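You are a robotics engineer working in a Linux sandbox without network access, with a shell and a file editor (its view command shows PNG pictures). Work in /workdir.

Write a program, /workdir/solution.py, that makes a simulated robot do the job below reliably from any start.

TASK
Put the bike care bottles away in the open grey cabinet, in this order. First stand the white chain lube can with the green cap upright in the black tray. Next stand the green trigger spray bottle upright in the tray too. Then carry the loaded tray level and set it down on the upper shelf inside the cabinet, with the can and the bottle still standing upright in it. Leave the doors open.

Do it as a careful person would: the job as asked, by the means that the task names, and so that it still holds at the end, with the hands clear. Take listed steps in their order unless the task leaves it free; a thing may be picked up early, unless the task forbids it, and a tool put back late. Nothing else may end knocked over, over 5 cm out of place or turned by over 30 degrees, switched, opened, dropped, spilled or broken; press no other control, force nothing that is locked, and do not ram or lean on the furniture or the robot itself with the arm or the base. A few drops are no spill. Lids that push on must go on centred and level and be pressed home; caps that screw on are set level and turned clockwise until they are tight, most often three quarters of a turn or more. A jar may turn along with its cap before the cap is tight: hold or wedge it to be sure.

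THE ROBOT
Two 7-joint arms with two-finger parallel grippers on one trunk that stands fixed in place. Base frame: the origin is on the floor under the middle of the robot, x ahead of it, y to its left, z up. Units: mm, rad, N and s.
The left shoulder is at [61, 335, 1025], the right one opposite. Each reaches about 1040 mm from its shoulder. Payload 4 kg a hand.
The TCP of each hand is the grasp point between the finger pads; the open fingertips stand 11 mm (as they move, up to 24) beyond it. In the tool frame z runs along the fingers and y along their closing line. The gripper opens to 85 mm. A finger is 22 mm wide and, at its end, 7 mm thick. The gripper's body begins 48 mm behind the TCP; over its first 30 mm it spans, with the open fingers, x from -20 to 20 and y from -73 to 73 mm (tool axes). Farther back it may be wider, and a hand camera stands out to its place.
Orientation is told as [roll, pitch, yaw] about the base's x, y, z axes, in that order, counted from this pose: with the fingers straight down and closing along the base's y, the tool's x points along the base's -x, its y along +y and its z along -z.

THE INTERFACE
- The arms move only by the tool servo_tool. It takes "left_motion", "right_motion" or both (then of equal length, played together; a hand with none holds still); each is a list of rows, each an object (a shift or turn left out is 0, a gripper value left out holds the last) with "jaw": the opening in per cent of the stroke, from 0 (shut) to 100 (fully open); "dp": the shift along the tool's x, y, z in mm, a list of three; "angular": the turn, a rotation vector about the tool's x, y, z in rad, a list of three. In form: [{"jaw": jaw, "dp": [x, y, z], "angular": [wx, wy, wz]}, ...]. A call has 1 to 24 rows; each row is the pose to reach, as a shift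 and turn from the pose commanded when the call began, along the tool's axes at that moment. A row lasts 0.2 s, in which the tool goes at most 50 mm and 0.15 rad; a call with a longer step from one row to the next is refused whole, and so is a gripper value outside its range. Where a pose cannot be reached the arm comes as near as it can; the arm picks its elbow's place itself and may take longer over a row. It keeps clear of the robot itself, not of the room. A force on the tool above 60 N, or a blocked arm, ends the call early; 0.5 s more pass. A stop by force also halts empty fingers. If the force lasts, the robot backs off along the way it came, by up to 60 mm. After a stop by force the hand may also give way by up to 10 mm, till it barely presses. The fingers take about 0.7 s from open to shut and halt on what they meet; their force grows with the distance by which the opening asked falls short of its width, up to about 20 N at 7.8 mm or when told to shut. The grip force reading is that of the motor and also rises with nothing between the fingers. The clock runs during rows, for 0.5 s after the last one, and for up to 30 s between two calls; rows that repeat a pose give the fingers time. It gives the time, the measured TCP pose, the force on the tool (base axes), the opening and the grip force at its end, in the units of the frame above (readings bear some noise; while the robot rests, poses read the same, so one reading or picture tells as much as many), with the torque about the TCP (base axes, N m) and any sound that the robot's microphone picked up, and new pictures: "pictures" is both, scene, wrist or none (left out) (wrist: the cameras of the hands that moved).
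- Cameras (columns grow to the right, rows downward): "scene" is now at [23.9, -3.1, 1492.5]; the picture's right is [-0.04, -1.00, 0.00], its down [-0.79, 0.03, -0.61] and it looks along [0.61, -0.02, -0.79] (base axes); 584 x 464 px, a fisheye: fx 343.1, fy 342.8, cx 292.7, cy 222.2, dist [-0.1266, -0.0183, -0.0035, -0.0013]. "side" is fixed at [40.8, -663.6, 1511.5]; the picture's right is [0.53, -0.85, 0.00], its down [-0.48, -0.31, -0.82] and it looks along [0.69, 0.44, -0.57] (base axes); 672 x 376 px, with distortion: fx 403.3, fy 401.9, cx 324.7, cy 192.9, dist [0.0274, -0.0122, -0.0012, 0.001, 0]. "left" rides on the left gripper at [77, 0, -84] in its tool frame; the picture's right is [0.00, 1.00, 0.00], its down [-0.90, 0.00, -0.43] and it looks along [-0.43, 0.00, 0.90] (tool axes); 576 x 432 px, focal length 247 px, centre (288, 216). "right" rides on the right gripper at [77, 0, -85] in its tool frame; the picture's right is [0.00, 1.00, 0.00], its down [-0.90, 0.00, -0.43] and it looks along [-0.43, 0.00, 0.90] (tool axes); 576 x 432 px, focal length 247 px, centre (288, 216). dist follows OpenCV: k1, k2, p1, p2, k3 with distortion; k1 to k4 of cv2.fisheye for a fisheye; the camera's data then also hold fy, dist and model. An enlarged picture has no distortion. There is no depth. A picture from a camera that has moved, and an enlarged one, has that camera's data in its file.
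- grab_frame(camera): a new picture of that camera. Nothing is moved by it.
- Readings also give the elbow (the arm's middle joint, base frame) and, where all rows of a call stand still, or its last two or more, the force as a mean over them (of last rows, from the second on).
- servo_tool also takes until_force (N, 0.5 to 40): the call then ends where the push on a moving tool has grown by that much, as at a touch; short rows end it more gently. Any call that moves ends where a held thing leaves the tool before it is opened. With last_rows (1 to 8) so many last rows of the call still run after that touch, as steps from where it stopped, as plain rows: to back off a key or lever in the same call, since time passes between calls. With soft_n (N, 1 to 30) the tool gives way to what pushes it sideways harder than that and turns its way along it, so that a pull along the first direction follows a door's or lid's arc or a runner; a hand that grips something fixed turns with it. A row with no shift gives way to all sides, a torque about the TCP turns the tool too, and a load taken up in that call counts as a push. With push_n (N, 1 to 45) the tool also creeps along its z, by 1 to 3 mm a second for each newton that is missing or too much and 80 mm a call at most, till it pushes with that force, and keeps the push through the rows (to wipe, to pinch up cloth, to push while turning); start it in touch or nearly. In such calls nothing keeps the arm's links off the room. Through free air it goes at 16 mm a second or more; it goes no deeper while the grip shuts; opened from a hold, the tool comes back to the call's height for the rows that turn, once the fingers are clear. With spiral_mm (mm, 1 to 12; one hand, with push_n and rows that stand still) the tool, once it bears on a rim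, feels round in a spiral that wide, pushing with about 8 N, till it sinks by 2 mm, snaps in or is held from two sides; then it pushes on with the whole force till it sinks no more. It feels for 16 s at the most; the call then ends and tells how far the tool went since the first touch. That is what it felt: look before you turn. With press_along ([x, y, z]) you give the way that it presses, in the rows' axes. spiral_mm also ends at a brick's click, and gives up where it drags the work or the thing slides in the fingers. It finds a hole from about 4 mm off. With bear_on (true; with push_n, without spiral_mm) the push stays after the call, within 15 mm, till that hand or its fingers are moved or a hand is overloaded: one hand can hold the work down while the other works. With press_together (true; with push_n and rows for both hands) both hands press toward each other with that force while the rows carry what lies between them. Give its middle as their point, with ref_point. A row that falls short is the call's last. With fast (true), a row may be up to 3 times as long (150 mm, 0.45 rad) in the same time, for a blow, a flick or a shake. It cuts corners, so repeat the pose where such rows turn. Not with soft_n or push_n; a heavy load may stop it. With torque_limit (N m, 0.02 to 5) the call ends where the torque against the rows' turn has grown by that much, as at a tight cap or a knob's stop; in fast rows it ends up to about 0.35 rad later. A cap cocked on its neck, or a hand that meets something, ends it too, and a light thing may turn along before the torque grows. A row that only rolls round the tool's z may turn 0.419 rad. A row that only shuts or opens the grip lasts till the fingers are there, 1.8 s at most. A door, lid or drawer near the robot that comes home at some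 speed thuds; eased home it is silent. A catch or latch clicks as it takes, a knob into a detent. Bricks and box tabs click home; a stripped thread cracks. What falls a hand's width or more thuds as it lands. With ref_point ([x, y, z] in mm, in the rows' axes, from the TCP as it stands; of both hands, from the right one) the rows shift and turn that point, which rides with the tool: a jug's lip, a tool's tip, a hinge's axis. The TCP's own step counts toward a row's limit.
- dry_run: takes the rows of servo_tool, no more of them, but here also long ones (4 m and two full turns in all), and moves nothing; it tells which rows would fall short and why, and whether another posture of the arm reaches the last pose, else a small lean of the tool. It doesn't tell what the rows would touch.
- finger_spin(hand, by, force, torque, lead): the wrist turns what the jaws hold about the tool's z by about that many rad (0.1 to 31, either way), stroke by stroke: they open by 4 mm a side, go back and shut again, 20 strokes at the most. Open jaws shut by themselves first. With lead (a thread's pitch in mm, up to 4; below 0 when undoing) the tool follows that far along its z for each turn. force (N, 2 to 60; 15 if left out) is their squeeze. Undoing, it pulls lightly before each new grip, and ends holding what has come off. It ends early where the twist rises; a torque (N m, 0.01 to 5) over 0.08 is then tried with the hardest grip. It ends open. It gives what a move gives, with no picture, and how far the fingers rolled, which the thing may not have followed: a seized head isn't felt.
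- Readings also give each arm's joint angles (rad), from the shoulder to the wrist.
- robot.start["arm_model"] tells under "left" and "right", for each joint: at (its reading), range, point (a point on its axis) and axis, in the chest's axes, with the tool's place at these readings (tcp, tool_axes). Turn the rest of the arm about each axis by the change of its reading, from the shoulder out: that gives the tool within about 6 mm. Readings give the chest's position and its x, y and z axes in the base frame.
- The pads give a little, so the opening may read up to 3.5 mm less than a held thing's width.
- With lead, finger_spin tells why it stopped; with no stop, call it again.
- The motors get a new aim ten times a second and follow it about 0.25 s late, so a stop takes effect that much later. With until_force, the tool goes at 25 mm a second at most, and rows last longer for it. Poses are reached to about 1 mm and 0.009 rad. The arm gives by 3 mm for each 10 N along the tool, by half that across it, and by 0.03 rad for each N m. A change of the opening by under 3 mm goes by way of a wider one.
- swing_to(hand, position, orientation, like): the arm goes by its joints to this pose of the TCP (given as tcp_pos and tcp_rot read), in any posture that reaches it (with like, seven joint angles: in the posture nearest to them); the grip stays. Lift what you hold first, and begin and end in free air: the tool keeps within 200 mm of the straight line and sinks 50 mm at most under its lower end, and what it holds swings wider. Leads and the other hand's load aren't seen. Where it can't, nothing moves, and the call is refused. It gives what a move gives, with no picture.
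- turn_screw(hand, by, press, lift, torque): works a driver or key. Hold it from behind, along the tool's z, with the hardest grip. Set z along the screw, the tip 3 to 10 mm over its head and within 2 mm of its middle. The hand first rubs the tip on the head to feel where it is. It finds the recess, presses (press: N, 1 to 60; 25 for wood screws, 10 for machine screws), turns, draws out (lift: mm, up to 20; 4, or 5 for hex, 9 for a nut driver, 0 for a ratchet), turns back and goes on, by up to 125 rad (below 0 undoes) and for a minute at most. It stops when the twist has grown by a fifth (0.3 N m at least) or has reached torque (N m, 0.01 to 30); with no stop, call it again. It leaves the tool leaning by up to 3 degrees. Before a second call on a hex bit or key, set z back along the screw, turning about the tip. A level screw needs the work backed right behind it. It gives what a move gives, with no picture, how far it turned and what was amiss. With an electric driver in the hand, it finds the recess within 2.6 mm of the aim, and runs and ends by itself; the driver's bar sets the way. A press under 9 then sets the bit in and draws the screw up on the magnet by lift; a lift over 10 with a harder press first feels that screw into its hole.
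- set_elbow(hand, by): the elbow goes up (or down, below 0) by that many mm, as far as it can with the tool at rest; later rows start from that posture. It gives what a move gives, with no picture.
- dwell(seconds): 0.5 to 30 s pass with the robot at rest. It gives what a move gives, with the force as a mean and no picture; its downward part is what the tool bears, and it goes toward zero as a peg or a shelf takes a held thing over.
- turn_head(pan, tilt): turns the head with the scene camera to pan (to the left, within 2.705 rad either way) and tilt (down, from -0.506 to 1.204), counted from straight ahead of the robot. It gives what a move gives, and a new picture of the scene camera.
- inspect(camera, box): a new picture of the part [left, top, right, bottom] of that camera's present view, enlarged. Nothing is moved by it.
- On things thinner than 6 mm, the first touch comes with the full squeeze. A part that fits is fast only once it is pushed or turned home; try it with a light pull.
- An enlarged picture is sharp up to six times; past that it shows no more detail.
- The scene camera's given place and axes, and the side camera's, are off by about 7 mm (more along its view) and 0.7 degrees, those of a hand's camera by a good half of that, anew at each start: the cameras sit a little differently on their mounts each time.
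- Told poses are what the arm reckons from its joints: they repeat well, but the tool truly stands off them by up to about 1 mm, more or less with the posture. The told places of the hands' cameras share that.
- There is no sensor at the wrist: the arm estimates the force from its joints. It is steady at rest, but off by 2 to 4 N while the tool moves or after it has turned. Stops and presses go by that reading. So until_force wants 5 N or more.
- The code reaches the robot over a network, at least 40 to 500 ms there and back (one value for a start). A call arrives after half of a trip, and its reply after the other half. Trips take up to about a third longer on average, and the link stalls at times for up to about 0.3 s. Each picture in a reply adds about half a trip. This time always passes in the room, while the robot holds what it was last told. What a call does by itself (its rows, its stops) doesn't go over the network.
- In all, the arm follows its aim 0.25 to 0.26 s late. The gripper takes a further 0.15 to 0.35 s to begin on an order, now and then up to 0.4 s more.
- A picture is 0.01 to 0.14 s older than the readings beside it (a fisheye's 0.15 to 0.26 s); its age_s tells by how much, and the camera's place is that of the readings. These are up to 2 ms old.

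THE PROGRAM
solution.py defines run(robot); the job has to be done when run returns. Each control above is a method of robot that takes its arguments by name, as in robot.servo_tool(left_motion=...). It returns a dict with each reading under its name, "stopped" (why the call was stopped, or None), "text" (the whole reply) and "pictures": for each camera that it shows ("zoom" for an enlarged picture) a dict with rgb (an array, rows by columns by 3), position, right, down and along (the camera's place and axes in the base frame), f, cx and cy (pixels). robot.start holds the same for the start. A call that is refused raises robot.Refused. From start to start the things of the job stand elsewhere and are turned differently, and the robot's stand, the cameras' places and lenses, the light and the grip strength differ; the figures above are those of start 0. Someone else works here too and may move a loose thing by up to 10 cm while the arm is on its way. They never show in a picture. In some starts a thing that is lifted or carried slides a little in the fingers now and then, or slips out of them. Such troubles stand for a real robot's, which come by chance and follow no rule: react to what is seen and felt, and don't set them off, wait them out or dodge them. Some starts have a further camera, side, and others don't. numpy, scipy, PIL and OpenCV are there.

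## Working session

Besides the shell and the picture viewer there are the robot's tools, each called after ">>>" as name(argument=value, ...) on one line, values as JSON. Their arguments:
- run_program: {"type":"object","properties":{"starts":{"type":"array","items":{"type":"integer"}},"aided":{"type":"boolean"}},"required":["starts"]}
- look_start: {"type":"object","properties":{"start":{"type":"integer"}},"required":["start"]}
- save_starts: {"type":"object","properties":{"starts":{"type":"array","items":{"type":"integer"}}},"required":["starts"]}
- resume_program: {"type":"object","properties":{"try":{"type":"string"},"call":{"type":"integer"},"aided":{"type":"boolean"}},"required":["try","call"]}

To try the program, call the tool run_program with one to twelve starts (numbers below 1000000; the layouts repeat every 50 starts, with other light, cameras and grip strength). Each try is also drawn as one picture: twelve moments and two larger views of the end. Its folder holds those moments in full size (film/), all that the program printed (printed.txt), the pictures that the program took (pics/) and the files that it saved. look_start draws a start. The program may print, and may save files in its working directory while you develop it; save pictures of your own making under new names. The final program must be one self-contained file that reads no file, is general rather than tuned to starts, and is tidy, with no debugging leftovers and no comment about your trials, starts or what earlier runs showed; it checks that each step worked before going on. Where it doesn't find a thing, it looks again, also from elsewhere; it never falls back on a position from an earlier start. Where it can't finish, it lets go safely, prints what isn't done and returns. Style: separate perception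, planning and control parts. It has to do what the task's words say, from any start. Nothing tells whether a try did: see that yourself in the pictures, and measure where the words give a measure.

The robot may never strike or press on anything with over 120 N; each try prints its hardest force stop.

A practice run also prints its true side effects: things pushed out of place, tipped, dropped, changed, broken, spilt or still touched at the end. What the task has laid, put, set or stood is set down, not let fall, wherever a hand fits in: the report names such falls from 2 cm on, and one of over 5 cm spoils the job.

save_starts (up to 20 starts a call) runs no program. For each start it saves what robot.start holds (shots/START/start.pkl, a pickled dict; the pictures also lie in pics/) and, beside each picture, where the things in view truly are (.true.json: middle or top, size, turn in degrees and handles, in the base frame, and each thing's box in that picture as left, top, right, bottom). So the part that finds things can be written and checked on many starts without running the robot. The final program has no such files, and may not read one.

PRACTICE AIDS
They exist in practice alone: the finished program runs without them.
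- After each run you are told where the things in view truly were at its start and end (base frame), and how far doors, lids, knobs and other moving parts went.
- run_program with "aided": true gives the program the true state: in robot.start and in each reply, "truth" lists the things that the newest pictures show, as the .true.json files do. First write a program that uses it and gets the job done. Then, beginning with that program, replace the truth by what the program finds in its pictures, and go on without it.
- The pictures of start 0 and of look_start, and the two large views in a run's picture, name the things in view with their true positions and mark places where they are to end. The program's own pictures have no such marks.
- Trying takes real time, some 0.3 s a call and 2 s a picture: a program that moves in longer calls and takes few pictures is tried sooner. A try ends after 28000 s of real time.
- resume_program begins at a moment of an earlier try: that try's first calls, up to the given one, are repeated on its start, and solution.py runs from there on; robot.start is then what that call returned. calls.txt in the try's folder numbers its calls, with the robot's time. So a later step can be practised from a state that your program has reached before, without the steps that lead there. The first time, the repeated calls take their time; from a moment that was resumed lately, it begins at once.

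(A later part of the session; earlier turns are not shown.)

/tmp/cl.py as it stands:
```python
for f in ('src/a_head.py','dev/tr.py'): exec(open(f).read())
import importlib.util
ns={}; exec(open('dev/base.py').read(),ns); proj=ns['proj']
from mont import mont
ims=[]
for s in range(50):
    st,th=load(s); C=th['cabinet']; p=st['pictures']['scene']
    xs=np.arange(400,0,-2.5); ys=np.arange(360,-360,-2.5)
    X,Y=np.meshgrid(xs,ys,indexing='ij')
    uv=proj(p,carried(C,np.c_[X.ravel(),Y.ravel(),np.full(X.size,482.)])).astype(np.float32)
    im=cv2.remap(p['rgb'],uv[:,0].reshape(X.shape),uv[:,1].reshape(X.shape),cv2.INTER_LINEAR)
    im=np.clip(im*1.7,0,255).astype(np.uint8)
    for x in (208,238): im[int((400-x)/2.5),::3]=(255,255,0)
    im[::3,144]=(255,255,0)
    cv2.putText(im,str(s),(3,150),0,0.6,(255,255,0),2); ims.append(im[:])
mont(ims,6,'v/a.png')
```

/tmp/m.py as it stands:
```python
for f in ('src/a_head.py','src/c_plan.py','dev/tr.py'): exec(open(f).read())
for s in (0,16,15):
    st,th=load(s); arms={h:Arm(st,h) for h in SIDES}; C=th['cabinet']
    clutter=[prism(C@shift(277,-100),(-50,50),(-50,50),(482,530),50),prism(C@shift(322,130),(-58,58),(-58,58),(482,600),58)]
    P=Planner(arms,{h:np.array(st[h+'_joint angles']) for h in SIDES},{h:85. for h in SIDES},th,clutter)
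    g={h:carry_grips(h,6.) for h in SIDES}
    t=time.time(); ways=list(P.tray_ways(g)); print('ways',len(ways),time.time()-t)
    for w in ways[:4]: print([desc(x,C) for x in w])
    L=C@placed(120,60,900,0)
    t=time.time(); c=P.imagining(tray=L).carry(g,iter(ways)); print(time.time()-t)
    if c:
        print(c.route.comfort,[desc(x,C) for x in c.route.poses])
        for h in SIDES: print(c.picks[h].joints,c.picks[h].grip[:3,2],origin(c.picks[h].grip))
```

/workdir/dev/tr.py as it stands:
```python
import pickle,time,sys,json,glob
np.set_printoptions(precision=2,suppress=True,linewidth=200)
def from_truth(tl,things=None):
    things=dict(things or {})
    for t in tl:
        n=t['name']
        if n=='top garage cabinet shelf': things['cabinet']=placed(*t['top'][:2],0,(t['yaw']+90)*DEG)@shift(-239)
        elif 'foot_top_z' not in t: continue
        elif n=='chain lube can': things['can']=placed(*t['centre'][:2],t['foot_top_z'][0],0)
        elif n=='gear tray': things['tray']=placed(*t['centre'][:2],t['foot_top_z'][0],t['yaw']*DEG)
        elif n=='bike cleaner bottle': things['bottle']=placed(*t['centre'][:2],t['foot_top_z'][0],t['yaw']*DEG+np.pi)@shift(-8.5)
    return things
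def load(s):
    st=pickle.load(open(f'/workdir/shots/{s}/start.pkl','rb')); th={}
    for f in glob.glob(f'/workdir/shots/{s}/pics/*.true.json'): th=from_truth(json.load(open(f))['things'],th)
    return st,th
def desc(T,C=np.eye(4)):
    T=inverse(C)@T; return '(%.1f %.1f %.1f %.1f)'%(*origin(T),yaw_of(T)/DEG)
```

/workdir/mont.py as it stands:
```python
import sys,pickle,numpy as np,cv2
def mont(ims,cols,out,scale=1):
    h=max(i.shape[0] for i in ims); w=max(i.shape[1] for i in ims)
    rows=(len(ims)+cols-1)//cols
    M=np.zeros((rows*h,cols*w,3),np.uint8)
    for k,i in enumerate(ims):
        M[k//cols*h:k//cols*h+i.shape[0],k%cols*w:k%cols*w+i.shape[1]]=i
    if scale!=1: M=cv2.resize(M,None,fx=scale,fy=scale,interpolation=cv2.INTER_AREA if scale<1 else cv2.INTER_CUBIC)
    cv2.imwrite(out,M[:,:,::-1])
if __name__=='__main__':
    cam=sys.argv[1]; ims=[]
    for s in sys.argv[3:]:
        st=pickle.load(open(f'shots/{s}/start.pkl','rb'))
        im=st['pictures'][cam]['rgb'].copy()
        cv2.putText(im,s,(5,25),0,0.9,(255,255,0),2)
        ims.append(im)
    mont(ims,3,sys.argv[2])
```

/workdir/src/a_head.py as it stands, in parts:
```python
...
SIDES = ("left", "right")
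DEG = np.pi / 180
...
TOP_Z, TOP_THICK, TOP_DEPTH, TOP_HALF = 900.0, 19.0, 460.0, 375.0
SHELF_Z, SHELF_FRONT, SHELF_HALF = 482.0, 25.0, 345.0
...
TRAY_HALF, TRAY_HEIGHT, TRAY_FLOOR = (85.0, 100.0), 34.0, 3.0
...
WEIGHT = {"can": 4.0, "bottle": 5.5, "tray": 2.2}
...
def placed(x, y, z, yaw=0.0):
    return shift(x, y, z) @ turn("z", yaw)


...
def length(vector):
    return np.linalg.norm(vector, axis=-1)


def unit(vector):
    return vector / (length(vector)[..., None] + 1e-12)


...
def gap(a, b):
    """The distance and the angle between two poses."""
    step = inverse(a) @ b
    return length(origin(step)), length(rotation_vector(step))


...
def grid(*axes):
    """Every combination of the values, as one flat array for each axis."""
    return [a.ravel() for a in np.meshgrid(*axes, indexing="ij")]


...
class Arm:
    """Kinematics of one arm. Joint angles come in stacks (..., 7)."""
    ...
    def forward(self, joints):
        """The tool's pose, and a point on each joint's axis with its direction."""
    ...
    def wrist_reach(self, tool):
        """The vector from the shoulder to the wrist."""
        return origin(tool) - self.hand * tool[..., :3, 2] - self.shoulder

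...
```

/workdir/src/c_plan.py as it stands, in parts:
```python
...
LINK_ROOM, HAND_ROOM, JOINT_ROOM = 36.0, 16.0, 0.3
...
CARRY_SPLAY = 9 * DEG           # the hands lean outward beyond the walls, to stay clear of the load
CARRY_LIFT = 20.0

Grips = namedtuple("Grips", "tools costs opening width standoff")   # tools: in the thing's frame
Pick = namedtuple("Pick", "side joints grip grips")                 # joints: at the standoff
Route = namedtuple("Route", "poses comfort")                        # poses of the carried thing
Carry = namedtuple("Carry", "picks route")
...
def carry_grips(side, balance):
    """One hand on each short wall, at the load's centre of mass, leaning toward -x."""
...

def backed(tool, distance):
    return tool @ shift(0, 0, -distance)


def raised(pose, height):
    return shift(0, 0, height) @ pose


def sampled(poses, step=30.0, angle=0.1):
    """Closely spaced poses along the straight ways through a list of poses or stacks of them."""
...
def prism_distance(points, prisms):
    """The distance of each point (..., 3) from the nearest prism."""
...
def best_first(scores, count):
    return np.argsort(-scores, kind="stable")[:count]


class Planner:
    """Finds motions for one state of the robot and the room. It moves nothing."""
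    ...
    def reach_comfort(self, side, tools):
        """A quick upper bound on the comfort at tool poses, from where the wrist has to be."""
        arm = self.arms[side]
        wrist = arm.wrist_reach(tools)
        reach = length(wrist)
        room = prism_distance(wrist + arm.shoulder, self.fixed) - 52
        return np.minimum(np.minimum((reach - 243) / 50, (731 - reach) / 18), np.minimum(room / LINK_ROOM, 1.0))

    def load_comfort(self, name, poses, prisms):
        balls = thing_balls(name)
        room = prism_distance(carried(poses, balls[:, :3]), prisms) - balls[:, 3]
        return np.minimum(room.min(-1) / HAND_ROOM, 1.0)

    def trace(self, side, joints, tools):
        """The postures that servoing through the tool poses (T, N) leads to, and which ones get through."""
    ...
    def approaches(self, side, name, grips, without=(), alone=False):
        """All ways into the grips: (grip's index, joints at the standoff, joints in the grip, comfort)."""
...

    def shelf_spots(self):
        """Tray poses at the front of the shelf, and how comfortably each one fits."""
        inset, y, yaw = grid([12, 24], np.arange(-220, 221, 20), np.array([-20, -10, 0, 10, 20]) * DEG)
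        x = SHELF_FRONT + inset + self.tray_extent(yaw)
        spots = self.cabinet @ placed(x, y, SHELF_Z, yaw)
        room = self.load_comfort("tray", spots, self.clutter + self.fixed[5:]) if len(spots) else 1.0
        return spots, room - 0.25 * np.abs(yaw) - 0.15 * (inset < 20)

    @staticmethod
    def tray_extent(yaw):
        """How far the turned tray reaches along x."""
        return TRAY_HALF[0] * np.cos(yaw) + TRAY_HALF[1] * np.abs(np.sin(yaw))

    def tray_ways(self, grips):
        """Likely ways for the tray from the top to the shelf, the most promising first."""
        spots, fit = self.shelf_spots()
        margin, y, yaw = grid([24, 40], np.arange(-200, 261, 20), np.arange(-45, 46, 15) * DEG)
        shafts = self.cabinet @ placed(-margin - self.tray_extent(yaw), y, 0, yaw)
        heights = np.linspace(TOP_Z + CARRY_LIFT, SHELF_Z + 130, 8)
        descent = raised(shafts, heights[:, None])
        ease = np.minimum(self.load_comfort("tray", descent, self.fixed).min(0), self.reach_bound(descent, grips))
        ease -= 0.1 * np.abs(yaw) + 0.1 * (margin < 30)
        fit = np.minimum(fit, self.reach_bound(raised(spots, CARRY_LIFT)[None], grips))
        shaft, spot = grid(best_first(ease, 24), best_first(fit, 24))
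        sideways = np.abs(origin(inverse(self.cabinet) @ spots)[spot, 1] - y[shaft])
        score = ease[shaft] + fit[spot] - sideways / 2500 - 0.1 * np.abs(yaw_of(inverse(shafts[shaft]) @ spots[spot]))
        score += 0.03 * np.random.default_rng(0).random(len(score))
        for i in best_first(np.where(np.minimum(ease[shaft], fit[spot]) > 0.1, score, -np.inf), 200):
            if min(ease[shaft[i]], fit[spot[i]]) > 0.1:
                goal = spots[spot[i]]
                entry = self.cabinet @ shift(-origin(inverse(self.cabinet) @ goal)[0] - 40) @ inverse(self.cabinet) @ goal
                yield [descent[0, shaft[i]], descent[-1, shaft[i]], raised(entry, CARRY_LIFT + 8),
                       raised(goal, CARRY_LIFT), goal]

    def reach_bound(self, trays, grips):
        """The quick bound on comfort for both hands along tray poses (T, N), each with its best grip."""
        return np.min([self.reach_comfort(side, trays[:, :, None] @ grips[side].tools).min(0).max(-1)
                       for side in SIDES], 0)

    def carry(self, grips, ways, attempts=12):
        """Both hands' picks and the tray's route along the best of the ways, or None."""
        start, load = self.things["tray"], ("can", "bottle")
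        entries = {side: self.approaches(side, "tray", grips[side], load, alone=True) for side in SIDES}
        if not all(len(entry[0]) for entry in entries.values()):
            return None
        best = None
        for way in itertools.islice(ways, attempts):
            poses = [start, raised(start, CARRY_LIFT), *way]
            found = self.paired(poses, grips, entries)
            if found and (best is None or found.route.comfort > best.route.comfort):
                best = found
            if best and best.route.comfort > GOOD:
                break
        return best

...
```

View /workdir/v/a.png

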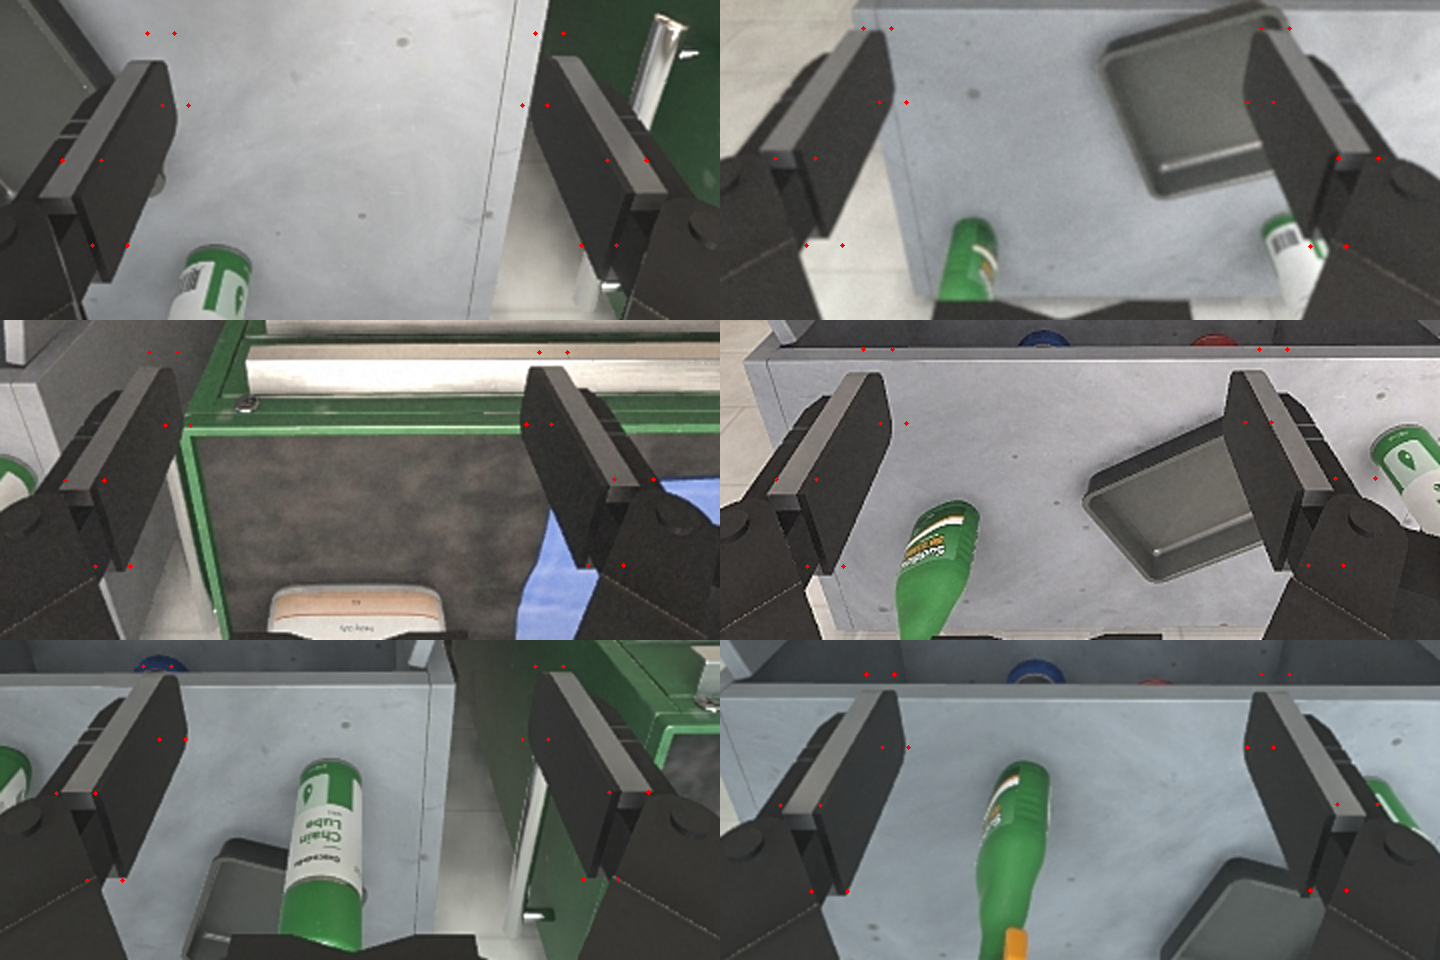

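```bash
cd /workdir; echo $PYTHONPATH; sed -i '1i import sys; sys.path.insert(0,"/workdir")' /tmp/cl.py; python3 /tmp/cl.py
```

```text
(no output)
```

View /workdir/v/a.png

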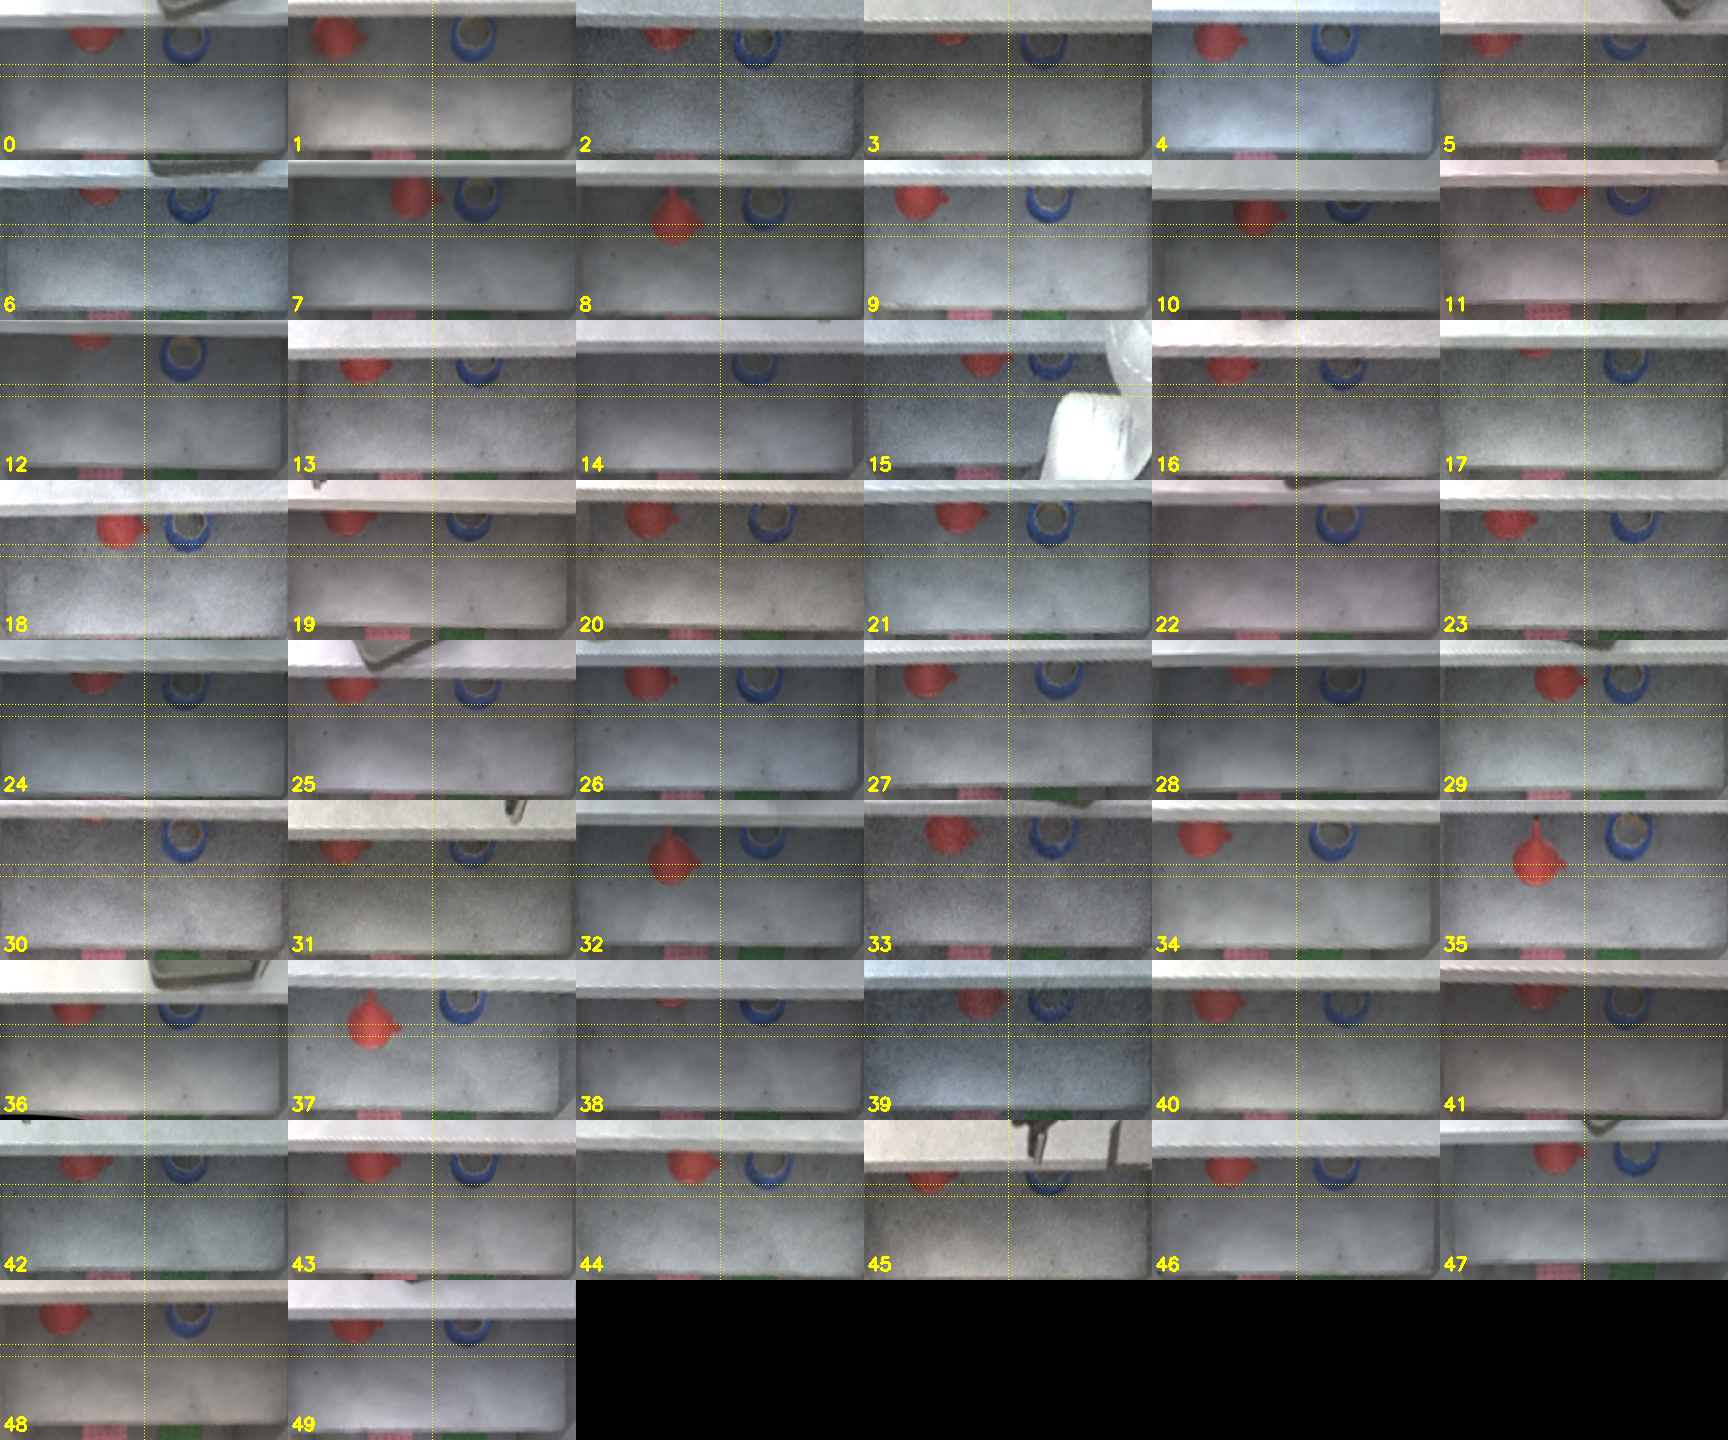

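```bash
cd /workdir; cat > /tmp/m3.py <<'EOF'
for f in ('src/a_head.py','src/c_plan.py','dev/tr.py'): exec(open(f).read())
st,th=load(0); arms={h:Arm(st,h) for h in SIDES}; C=th['cabinet']
P=Planner(arms,{h:np.array(st[h+'_joint angles']) for h in SIDES},{h:85. for h in SIDES},{'cabinet':C},[])
g={h:carry_grips(h,-2.) for h in SIDES}
for yaw in (0,30):
  for y in (60,120):
    sh=C@placed(-22-P.tray_extent(yaw*DEG),y,0,yaw*DEG); d=raised(sh,np.linspace(920,612,8))
    print(yaw,y,P.load_comfort('tray',d,P.fixed))
    for h in SIDES:
        print(h,P.reach_comfort(h,d[:,None]@g[h].tools).min(0), length(arms[h].wrist_reach(d[:,None]@g[h].tools)).min(0))
print(g['left'].tools[:,:3,2])
EOF
python3 /tmp/m3.py
```

```text
0 60 [1. 1. 1. 1. 1. 1. 1. 1.]
left [1.   1.   1.   0.89 0.71 0.56 0.44 0.33 0.25] [343.15 328.02 314.23 300.9  289.27 279.62 271.7  264.3  259.28]
right [ 0.63  0.34  0.06 -0.22 -0.47 -0.69 -0.89 -1.09 -1.23] [283.83 264.84 246.9  228.88 212.37 197.83 185.08 172.41 162.76]
0 120 [1. 1. 1. 1. 1. 1. 1. 1.]
left [ 1.    0.75  0.51  0.27  0.05 -0.13 -0.29 -0.43 -0.54] [308.97 291.85 275.98 260.36 246.41 234.5  224.44 214.78 207.84]
right [ 1.    0.76  0.51  0.27  0.06 -0.13 -0.28 -0.43 -0.54] [309.32 292.21 276.34 260.72 246.77 234.86 224.8  215.13 208.2 ]
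30 60 [1. 1. 1. 1. 1. 1. 1. 1.]
left [1. 1. 1. 1. 1. 1. 1. 1. 1.] [327.05 329.1  332.73 336.88 342.43 349.29 356.99 364.4  372.73]
right [ 1.    1.    0.96  0.66  0.37  0.11 -0.15 -0.4  -0.63] [345.17 325.09 305.69 286.   267.29 249.86 233.52 216.89 202.25]
30 120 [1. 1. 1. 1. 1. 1. 1. 1.]
left [0.52 0.52 0.55 0.58 0.65 0.74 0.85 0.96 1.  ] [276.62 276.57 278.44 280.99 285.31 291.29 298.36 305.19 313.21]
right [ 1.    1.    1.    0.9   0.61  0.33  0.07 -0.2  -0.44] [362.91 342.2  322.12 301.8  282.42 264.29 247.24 229.98 214.69]
[[ 0.27 -0.3  -0.91]
 [ 0.34 -0.3  -0.89]
 [ 0.4  -0.3  -0.87]
 [ 0.46 -0.29 -0.84]
 [ 0.52 -0.29 -0.8 ]
 [ 0.58 -0.28 -0.76]
 [ 0.63 -0.27 -0.72]
 [ 0.69 -0.27 -0.68]
 [ 0.73 -0.26 -0.63]]
```

```bash
cd /workdir; python3 - <<'EOF'
p='src/c_plan.py'; s=open(p).read()
s=s.replace('''        reach = length(wrist)
        room = prism_distance(wrist + arm.shoulder, self.fixed) - 52
        return np.minimum(np.minimum((reach - 243) / 65, (731 - reach) / 18), np.minimum(room / LINK_ROOM, 1.0))
''','''        reach = length(wrist)
        forearm = np.stack([wrist, wrist - 55 * unit(wrist)]) + arm.shoulder
        room = np.minimum(*prism_distance(forearm, self.fixed)) - 48
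        return np.minimum(np.minimum((reach - 243) / 65, (731 - reach) / 18), np.minimum(room / LINK_ROOM, 1.0))
''')
a=s.index("    def shelf_spots"); b=s.index("    def carry(self")
s=s[:a]+'''    def tray_ways(self, grips):
        """Likely ways for the tray down the cabinet's front and onto the shelf, the best first."""
        y, yaw = grid(np.arange(-200, 261, 20), np.arange(-45, 46, 15) * DEG)
        descents = np.array([placed(x - tray_extent(yaw), y, z, yaw) for x, z in DESCENT])
        descents, down = self.promising(descents, grips, 0.25 * np.abs(yaw))
        inset, y, yaw = grid([0, 8], np.arange(-220, 221, 15), np.array([-20, -10, 0, 10, 20, 30, 45]) * DEG)
        x = SHELF_FRONT + inset + tray_extent(yaw)
        entries = np.array([placed(-40, y, SHELF_Z + CARRY_LIFT + 8, yaw), placed(x, y, SHELF_Z + CARRY_LIFT, yaw),
                            placed(x, y, SHELF_Z, yaw)])
        entries, inward = self.promising(entries, grips, 0.25 * np.abs(yaw) + 0.1 * (inset == 0))
        first, second = grid(np.arange(descents.shape[1]), np.arange(entries.shape[1]))
        ways = np.concatenate([descents[:, first], entries[:, second]])
        comfort = np.minimum(down[first], inward[second]).max(-1).min(-1)
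        distance, spin = gap(descents[-1, first], entries[0, second])
        score = comfort - distance / 2500 - 0.1 * spin + 0.03 * np.random.default_rng(0).random(len(comfort))
        return [list(ways[:, i]) for i in best_first(score, 200) if comfort[i] > 0]

    def promising(self, stretches, grips, costs):
        """The best of some stretches (T, N) of the tray's way, and a rating for each hand's every grip."""
        stretches = self.cabinet @ stretches
        trays = sampled(list(stretches), 70.0)
        around = [p for i, p in enumerate(self.fixed) if i != SHELF_PRISM]
        fit = np.minimum(self.load_comfort("tray", trays, around).min(0) + 0.4, 1.0)
        reach = np.stack([self.reach_comfort(side, trays[:, :, None] @ grips[side].tools).min(0)
                          for side in SIDES], 1)
        rating = np.minimum(reach, fit[:, None, None]) - costs[:, None, None]
        keep = best_first(rating.max(-1).min(-1) + 0.5 * rating.mean(-1).min(-1), 50)
        return stretches[:, keep], rating[keep]

'''+s[b:]
s=s.replace('''def backed(tool''','''def tray_extent(yaw):
    """How far the turned tray reaches along x."""
    return TRAY_HALF[0] * np.cos(yaw) + TRAY_HALF[1] * np.abs(np.sin(yaw))


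def backed(tool''')
s=s.replace('''CARRY_LIFT = 20.0
''','''CARRY_LIFT = 20.0
# The way down the cabinet's front: the x of the tray's far rim, and the height of its foot.
DESCENT = ((-22.0, TOP_Z + CARRY_LIFT), (-22.0, 825.0), (-4.0, 785.0), (-4.0, 625.0))
SHELF_PRISM = 1
''')
open(p,'w').write(s)
EOF
sed -i 's/print(\[desc(x,C) for x in w\])/print([desc(x,C) for x in w[3:]])/' /tmp/m.py; python3 /tmp/m.py
```

```text
ways 200 0.06441235542297363
['(-133.1 100.0 625.0 30.0)', '(-40.0 80.0 510.0 0.0)', '(133.0 80.0 502.0 0.0)', '(133.0 80.0 482.0 0.0)']
['(-133.1 100.0 625.0 30.0)', '(-40.0 35.0 510.0 0.0)', '(133.0 35.0 502.0 0.0)', '(133.0 35.0 482.0 0.0)']
['(-133.1 100.0 625.0 30.0)', '(-40.0 65.0 510.0 0.0)', '(133.0 65.0 502.0 0.0)', '(133.0 65.0 482.0 0.0)']
['(-133.1 120.0 625.0 30.0)', '(-40.0 95.0 510.0 0.0)', '(133.0 95.0 502.0 0.0)', '(133.0 95.0 482.0 0.0)']
3.644770622253418
0.6590262518988715 ['(120.0 60.0 900.0 0.0)', '(120.0 60.0 920.0 0.0)', '(-151.1 120.0 920.0 30.0)', '(-151.1 120.0 825.0 30.0)', '(-133.1 120.0 785.0 30.0)', '(-133.1 120.0 625.0 30.0)', '(-40.0 80.0 510.0 0.0)', '(125.0 80.0 502.0 0.0)', '(125.0 80.0 482.0 0.0)']
[-0.19  0.72 -1.15  1.85 -1.51 -0.74  1.32] [ 0.63 -0.27 -0.72] [-8.98 80.   31.95]
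[ 0.77  0.43  0.78  1.86  2.07 -0.59 -2.46] [ 0.52  0.29 -0.8 ] [ -7.76 -80.14  32.83]
ways 200 0.04199481010437012
['(-133.1 -60.0 625.0 30.0)', '(-40.0 -40.0 510.0 0.0)', '(125.0 -40.0 502.0 0.0)', '(125.0 -40.0 482.0 0.0)']
['(-133.1 -40.0 625.0 30.0)', '(-40.0 -25.0 510.0 0.0)', '(125.0 -25.0 502.0 0.0)', '(125.0 -25.0 482.0 0.0)']
['(-133.1 -20.0 625.0 30.0)', '(-40.0 5.0 510.0 0.0)', '(133.0 5.0 502.0 0.0)', '(133.0 5.0 482.0 0.0)']
['(-133.1 -40.0 625.0 30.0)', '(-40.0 -55.0 510.0 0.0)', '(125.0 -55.0 502.0 0.0)', '(125.0 -55.0 482.0 0.0)']
3.241894006729126
0.8272893505431781 ['(120.0 60.0 900.0 0.0)', '(120.0 60.0 920.0 0.0)', '(-151.1 -60.0 920.0 30.0)', '(-151.1 -60.0 825.0 30.0)', '(-133.1 -60.0 785.0 30.0)', '(-133.1 -60.0 625.0 30.0)', '(-40.0 -40.0 510.0 0.0)', '(125.0 -40.0 502.0 0.0)', '(125.0 -40.0 482.0 0.0)']
[ 0.2   0.56 -0.65  1.76 -1.75 -0.49  1.35] [ 0.63 -0.27 -0.72] [-8.98 80.   31.95]
[-0.5   0.45 -0.8   1.93  0.55  0.23 -0.64] [ 0.58  0.28 -0.76] [ -8.39 -80.07  32.41]
ways 43 0.0371556282043457
['(-133.1 240.0 625.0 -30.0)', '(-40.0 20.0 510.0 10.0)', '(146.2 20.0 502.0 10.0)', '(146.2 20.0 482.0 10.0)']
['(-133.1 240.0 625.0 -30.0)', '(-40.0 50.0 510.0 20.0)', '(156.0 50.0 502.0 20.0)', '(156.0 50.0 482.0 20.0)']
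['(-134.8 220.0 625.0 -45.0)', '(-40.0 5.0 510.0 10.0)', '(146.2 5.0 502.0 10.0)', '(146.2 5.0 482.0 10.0)']
['(-133.1 260.0 625.0 -30.0)', '(-40.0 215.0 510.0 20.0)', '(156.0 215.0 502.0 20.0)', '(156.0 215.0 482.0 20.0)']
0.8317356109619141
```

```bash
cd /workdir; cat > /tmp/m3.py <<'EOF'
for f in ('src/a_head.py','src/c_plan.py','dev/tr.py'): exec(open(f).read())
st,th=load(0); arms={h:Arm(st,h) for h in SIDES}; C=th['cabinet']
L=C@placed(120,60,900,0)
P=Planner(arms,{h:np.array(st[h+'_joint angles']) for h in SIDES},{h:85. for h in SIDES},{'cabinet':C,'tray':L},[])
g={h:carry_grips(h,-2.) for h in SIDES}
np.set_printoptions(precision=1)
for y,yaw in ((120,0),(110,15),(120,30)):
  yaw*=DEG
  poses=[L,raised(L,20)]+[C@placed(x-tray_extent(yaw),y,z,yaw) for x,z in DESCENT]+[C@placed(-40,40,510),C@placed(130,40,502),C@placed(130,40,482)]
  trays=sampled(poses)
  print(y,yaw)
  for h in SIDES:
    idx,ready,hold,c=P.approaches(h,'tray',g[h],alone=True)
    path,thr=P.trace(h,hold,trays[:,None]@g[h].tools[idx])
    cf=P.comfort(h,path,26.,WEIGHT,True)
    m=np.where(thr,cf.min(0),-2)
    print(h,[round(float(m[idx==k].max()),2) if (idx==k).any() else None for k in range(9)])
    for i in best_first(m,2): print('  ',idx[i],' '.join('%d'%min(9,max(0,v*10)) for v in cf[:,i]),ready[i],arms[h].forward(path[-1,i])[1][3])
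EOF
python3 /tmp/m3.py
```

```text
120 0.0
left [0.09, 0.41, 0.55, 0.26, 0.18, 0.09, -2.0, -2.0, -2.0]
   2 9 9 9 9 9 9 9 9 8 7 7 7 8 7 6 6 6 5 5 5 5 6 7 9 9 8 7 7 5 6 6 7 7 8 6 7 [ 1.1  1.3  2.   1.5  1.4 -1.8 -2.7] [239.2   2.5 829.8]
   2 9 9 9 9 9 9 9 9 8 7 7 7 8 7 6 6 6 5 5 5 5 6 7 9 9 8 7 7 5 5 6 7 7 8 7 7 [ 1.1  1.3  2.   1.6 -1.8  1.8  0.4] [239.2   2.6 829.6]
right [0.04, 0.35, 0.56, 0.33, 0.23, 0.13, -2.0, -2.0, -2.0]
   2 9 9 9 9 9 9 9 9 9 9 9 9 8 7 6 6 6 5 5 5 6 6 7 9 9 9 9 9 8 8 9 9 9 8 6 9 [ 1.   1.1  1.8  1.7  1.6 -1.6 -2.4] [312.5 -42.2 850.6]
   2 9 9 9 9 9 9 9 9 9 9 9 9 8 7 5 6 6 5 5 5 5 6 7 9 9 9 9 9 8 8 9 9 9 8 7 9 [ 1.   1.1  1.8  1.7 -1.6  1.6  0.7] [312.5 -42.3 850.3]
110 0.2617993877991494
left [-0.39, -0.41, -0.24, 0.09, 0.36, 0.38, 0.34, 0.31, 0.2]
   5 9 9 9 9 9 9 9 9 9 9 9 7 6 5 4 3 4 3 3 4 5 6 8 9 9 9 9 9 9 9 9 9 9 8 5 5 [-0.3  0.9 -1.5  1.8 -1.5 -1.   1.5] [ 470.5  236.8 1027.2]
   5 9 9 9 9 9 9 9 9 9 9 9 7 6 4 3 3 3 3 3 4 5 6 7 9 9 9 9 9 9 9 9 9 9 9 6 7 [-0.2  0.7 -1.1  1.8 -1.7 -0.7  1.5] [ 461.6  205.  1041.8]
right [-0.12, 0.12, 0.54, 0.4, 0.23, 0.03, -2.0, -2.0, -2.0]
   2 9 9 9 9 9 9 9 9 9 9 9 9 9 8 6 7 7 7 6 6 7 7 9 9 9 9 9 9 9 9 9 9 9 8 5 9 [ 1.   1.1  1.8  1.7 -1.6  1.6  0.7] [339.1 -39.4 904.1]
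   2 9 9 9 9 9 9 9 9 9 9 9 9 9 8 7 7 7 7 6 6 7 8 9 9 9 9 9 9 9 9 9 9 9 8 5 9 [ 1.   1.1  1.8  1.7  1.6 -1.6 -2.4] [339.1 -39.3 904.2]
120 0.5235987755982988
left [-0.84, -0.48, -0.43, 0.05, 0.59, 0.81, 0.96, 0.48, -0.12]
   6 9 9 9 9 9 9 9 9 9 9 9 9 9 9 9 9 9 9 9 9 9 9 9 9 9 9 9 9 9 9 9 9 9 9 9 9 9 [-0.3  0.9 -1.5  1.8 -1.4 -1.   1.4] [ 458.9  195.9 1031.7]
   6 9 9 9 9 9 9 9 9 9 9 9 9 9 9 9 9 9 9 9 9 9 9 9 9 9 9 9 9 9 9 9 9 9 9 9 9 9 [-0.2  0.7 -1.2  1.8 -1.5 -0.7  1.3] [ 447.2  165.7 1041.1]
right [-0.21, -0.01, 0.37, 0.83, 0.63, 0.47, 0.06, -2.0, -2.0]
   3 9 9 9 9 9 9 9 9 9 9 9 9 9 9 9 9 9 9 9 9 9 9 9 9 9 9 9 9 9 9 9 9 9 9 9 8 9 [ 1.   1.1  1.8  1.8 -1.6  1.6  0.8] [349.9 -38.7 935.5]
   3 9 9 9 9 9 9 9 9 9 9 9 9 9 9 9 9 9 9 9 9 9 9 9 9 9 9 9 9 9 9 9 9 9 9 9 8 9 [ 1.   1.1  1.8  1.8  1.5 -1.6 -2.3] [349.9 -38.6 935.6]
```

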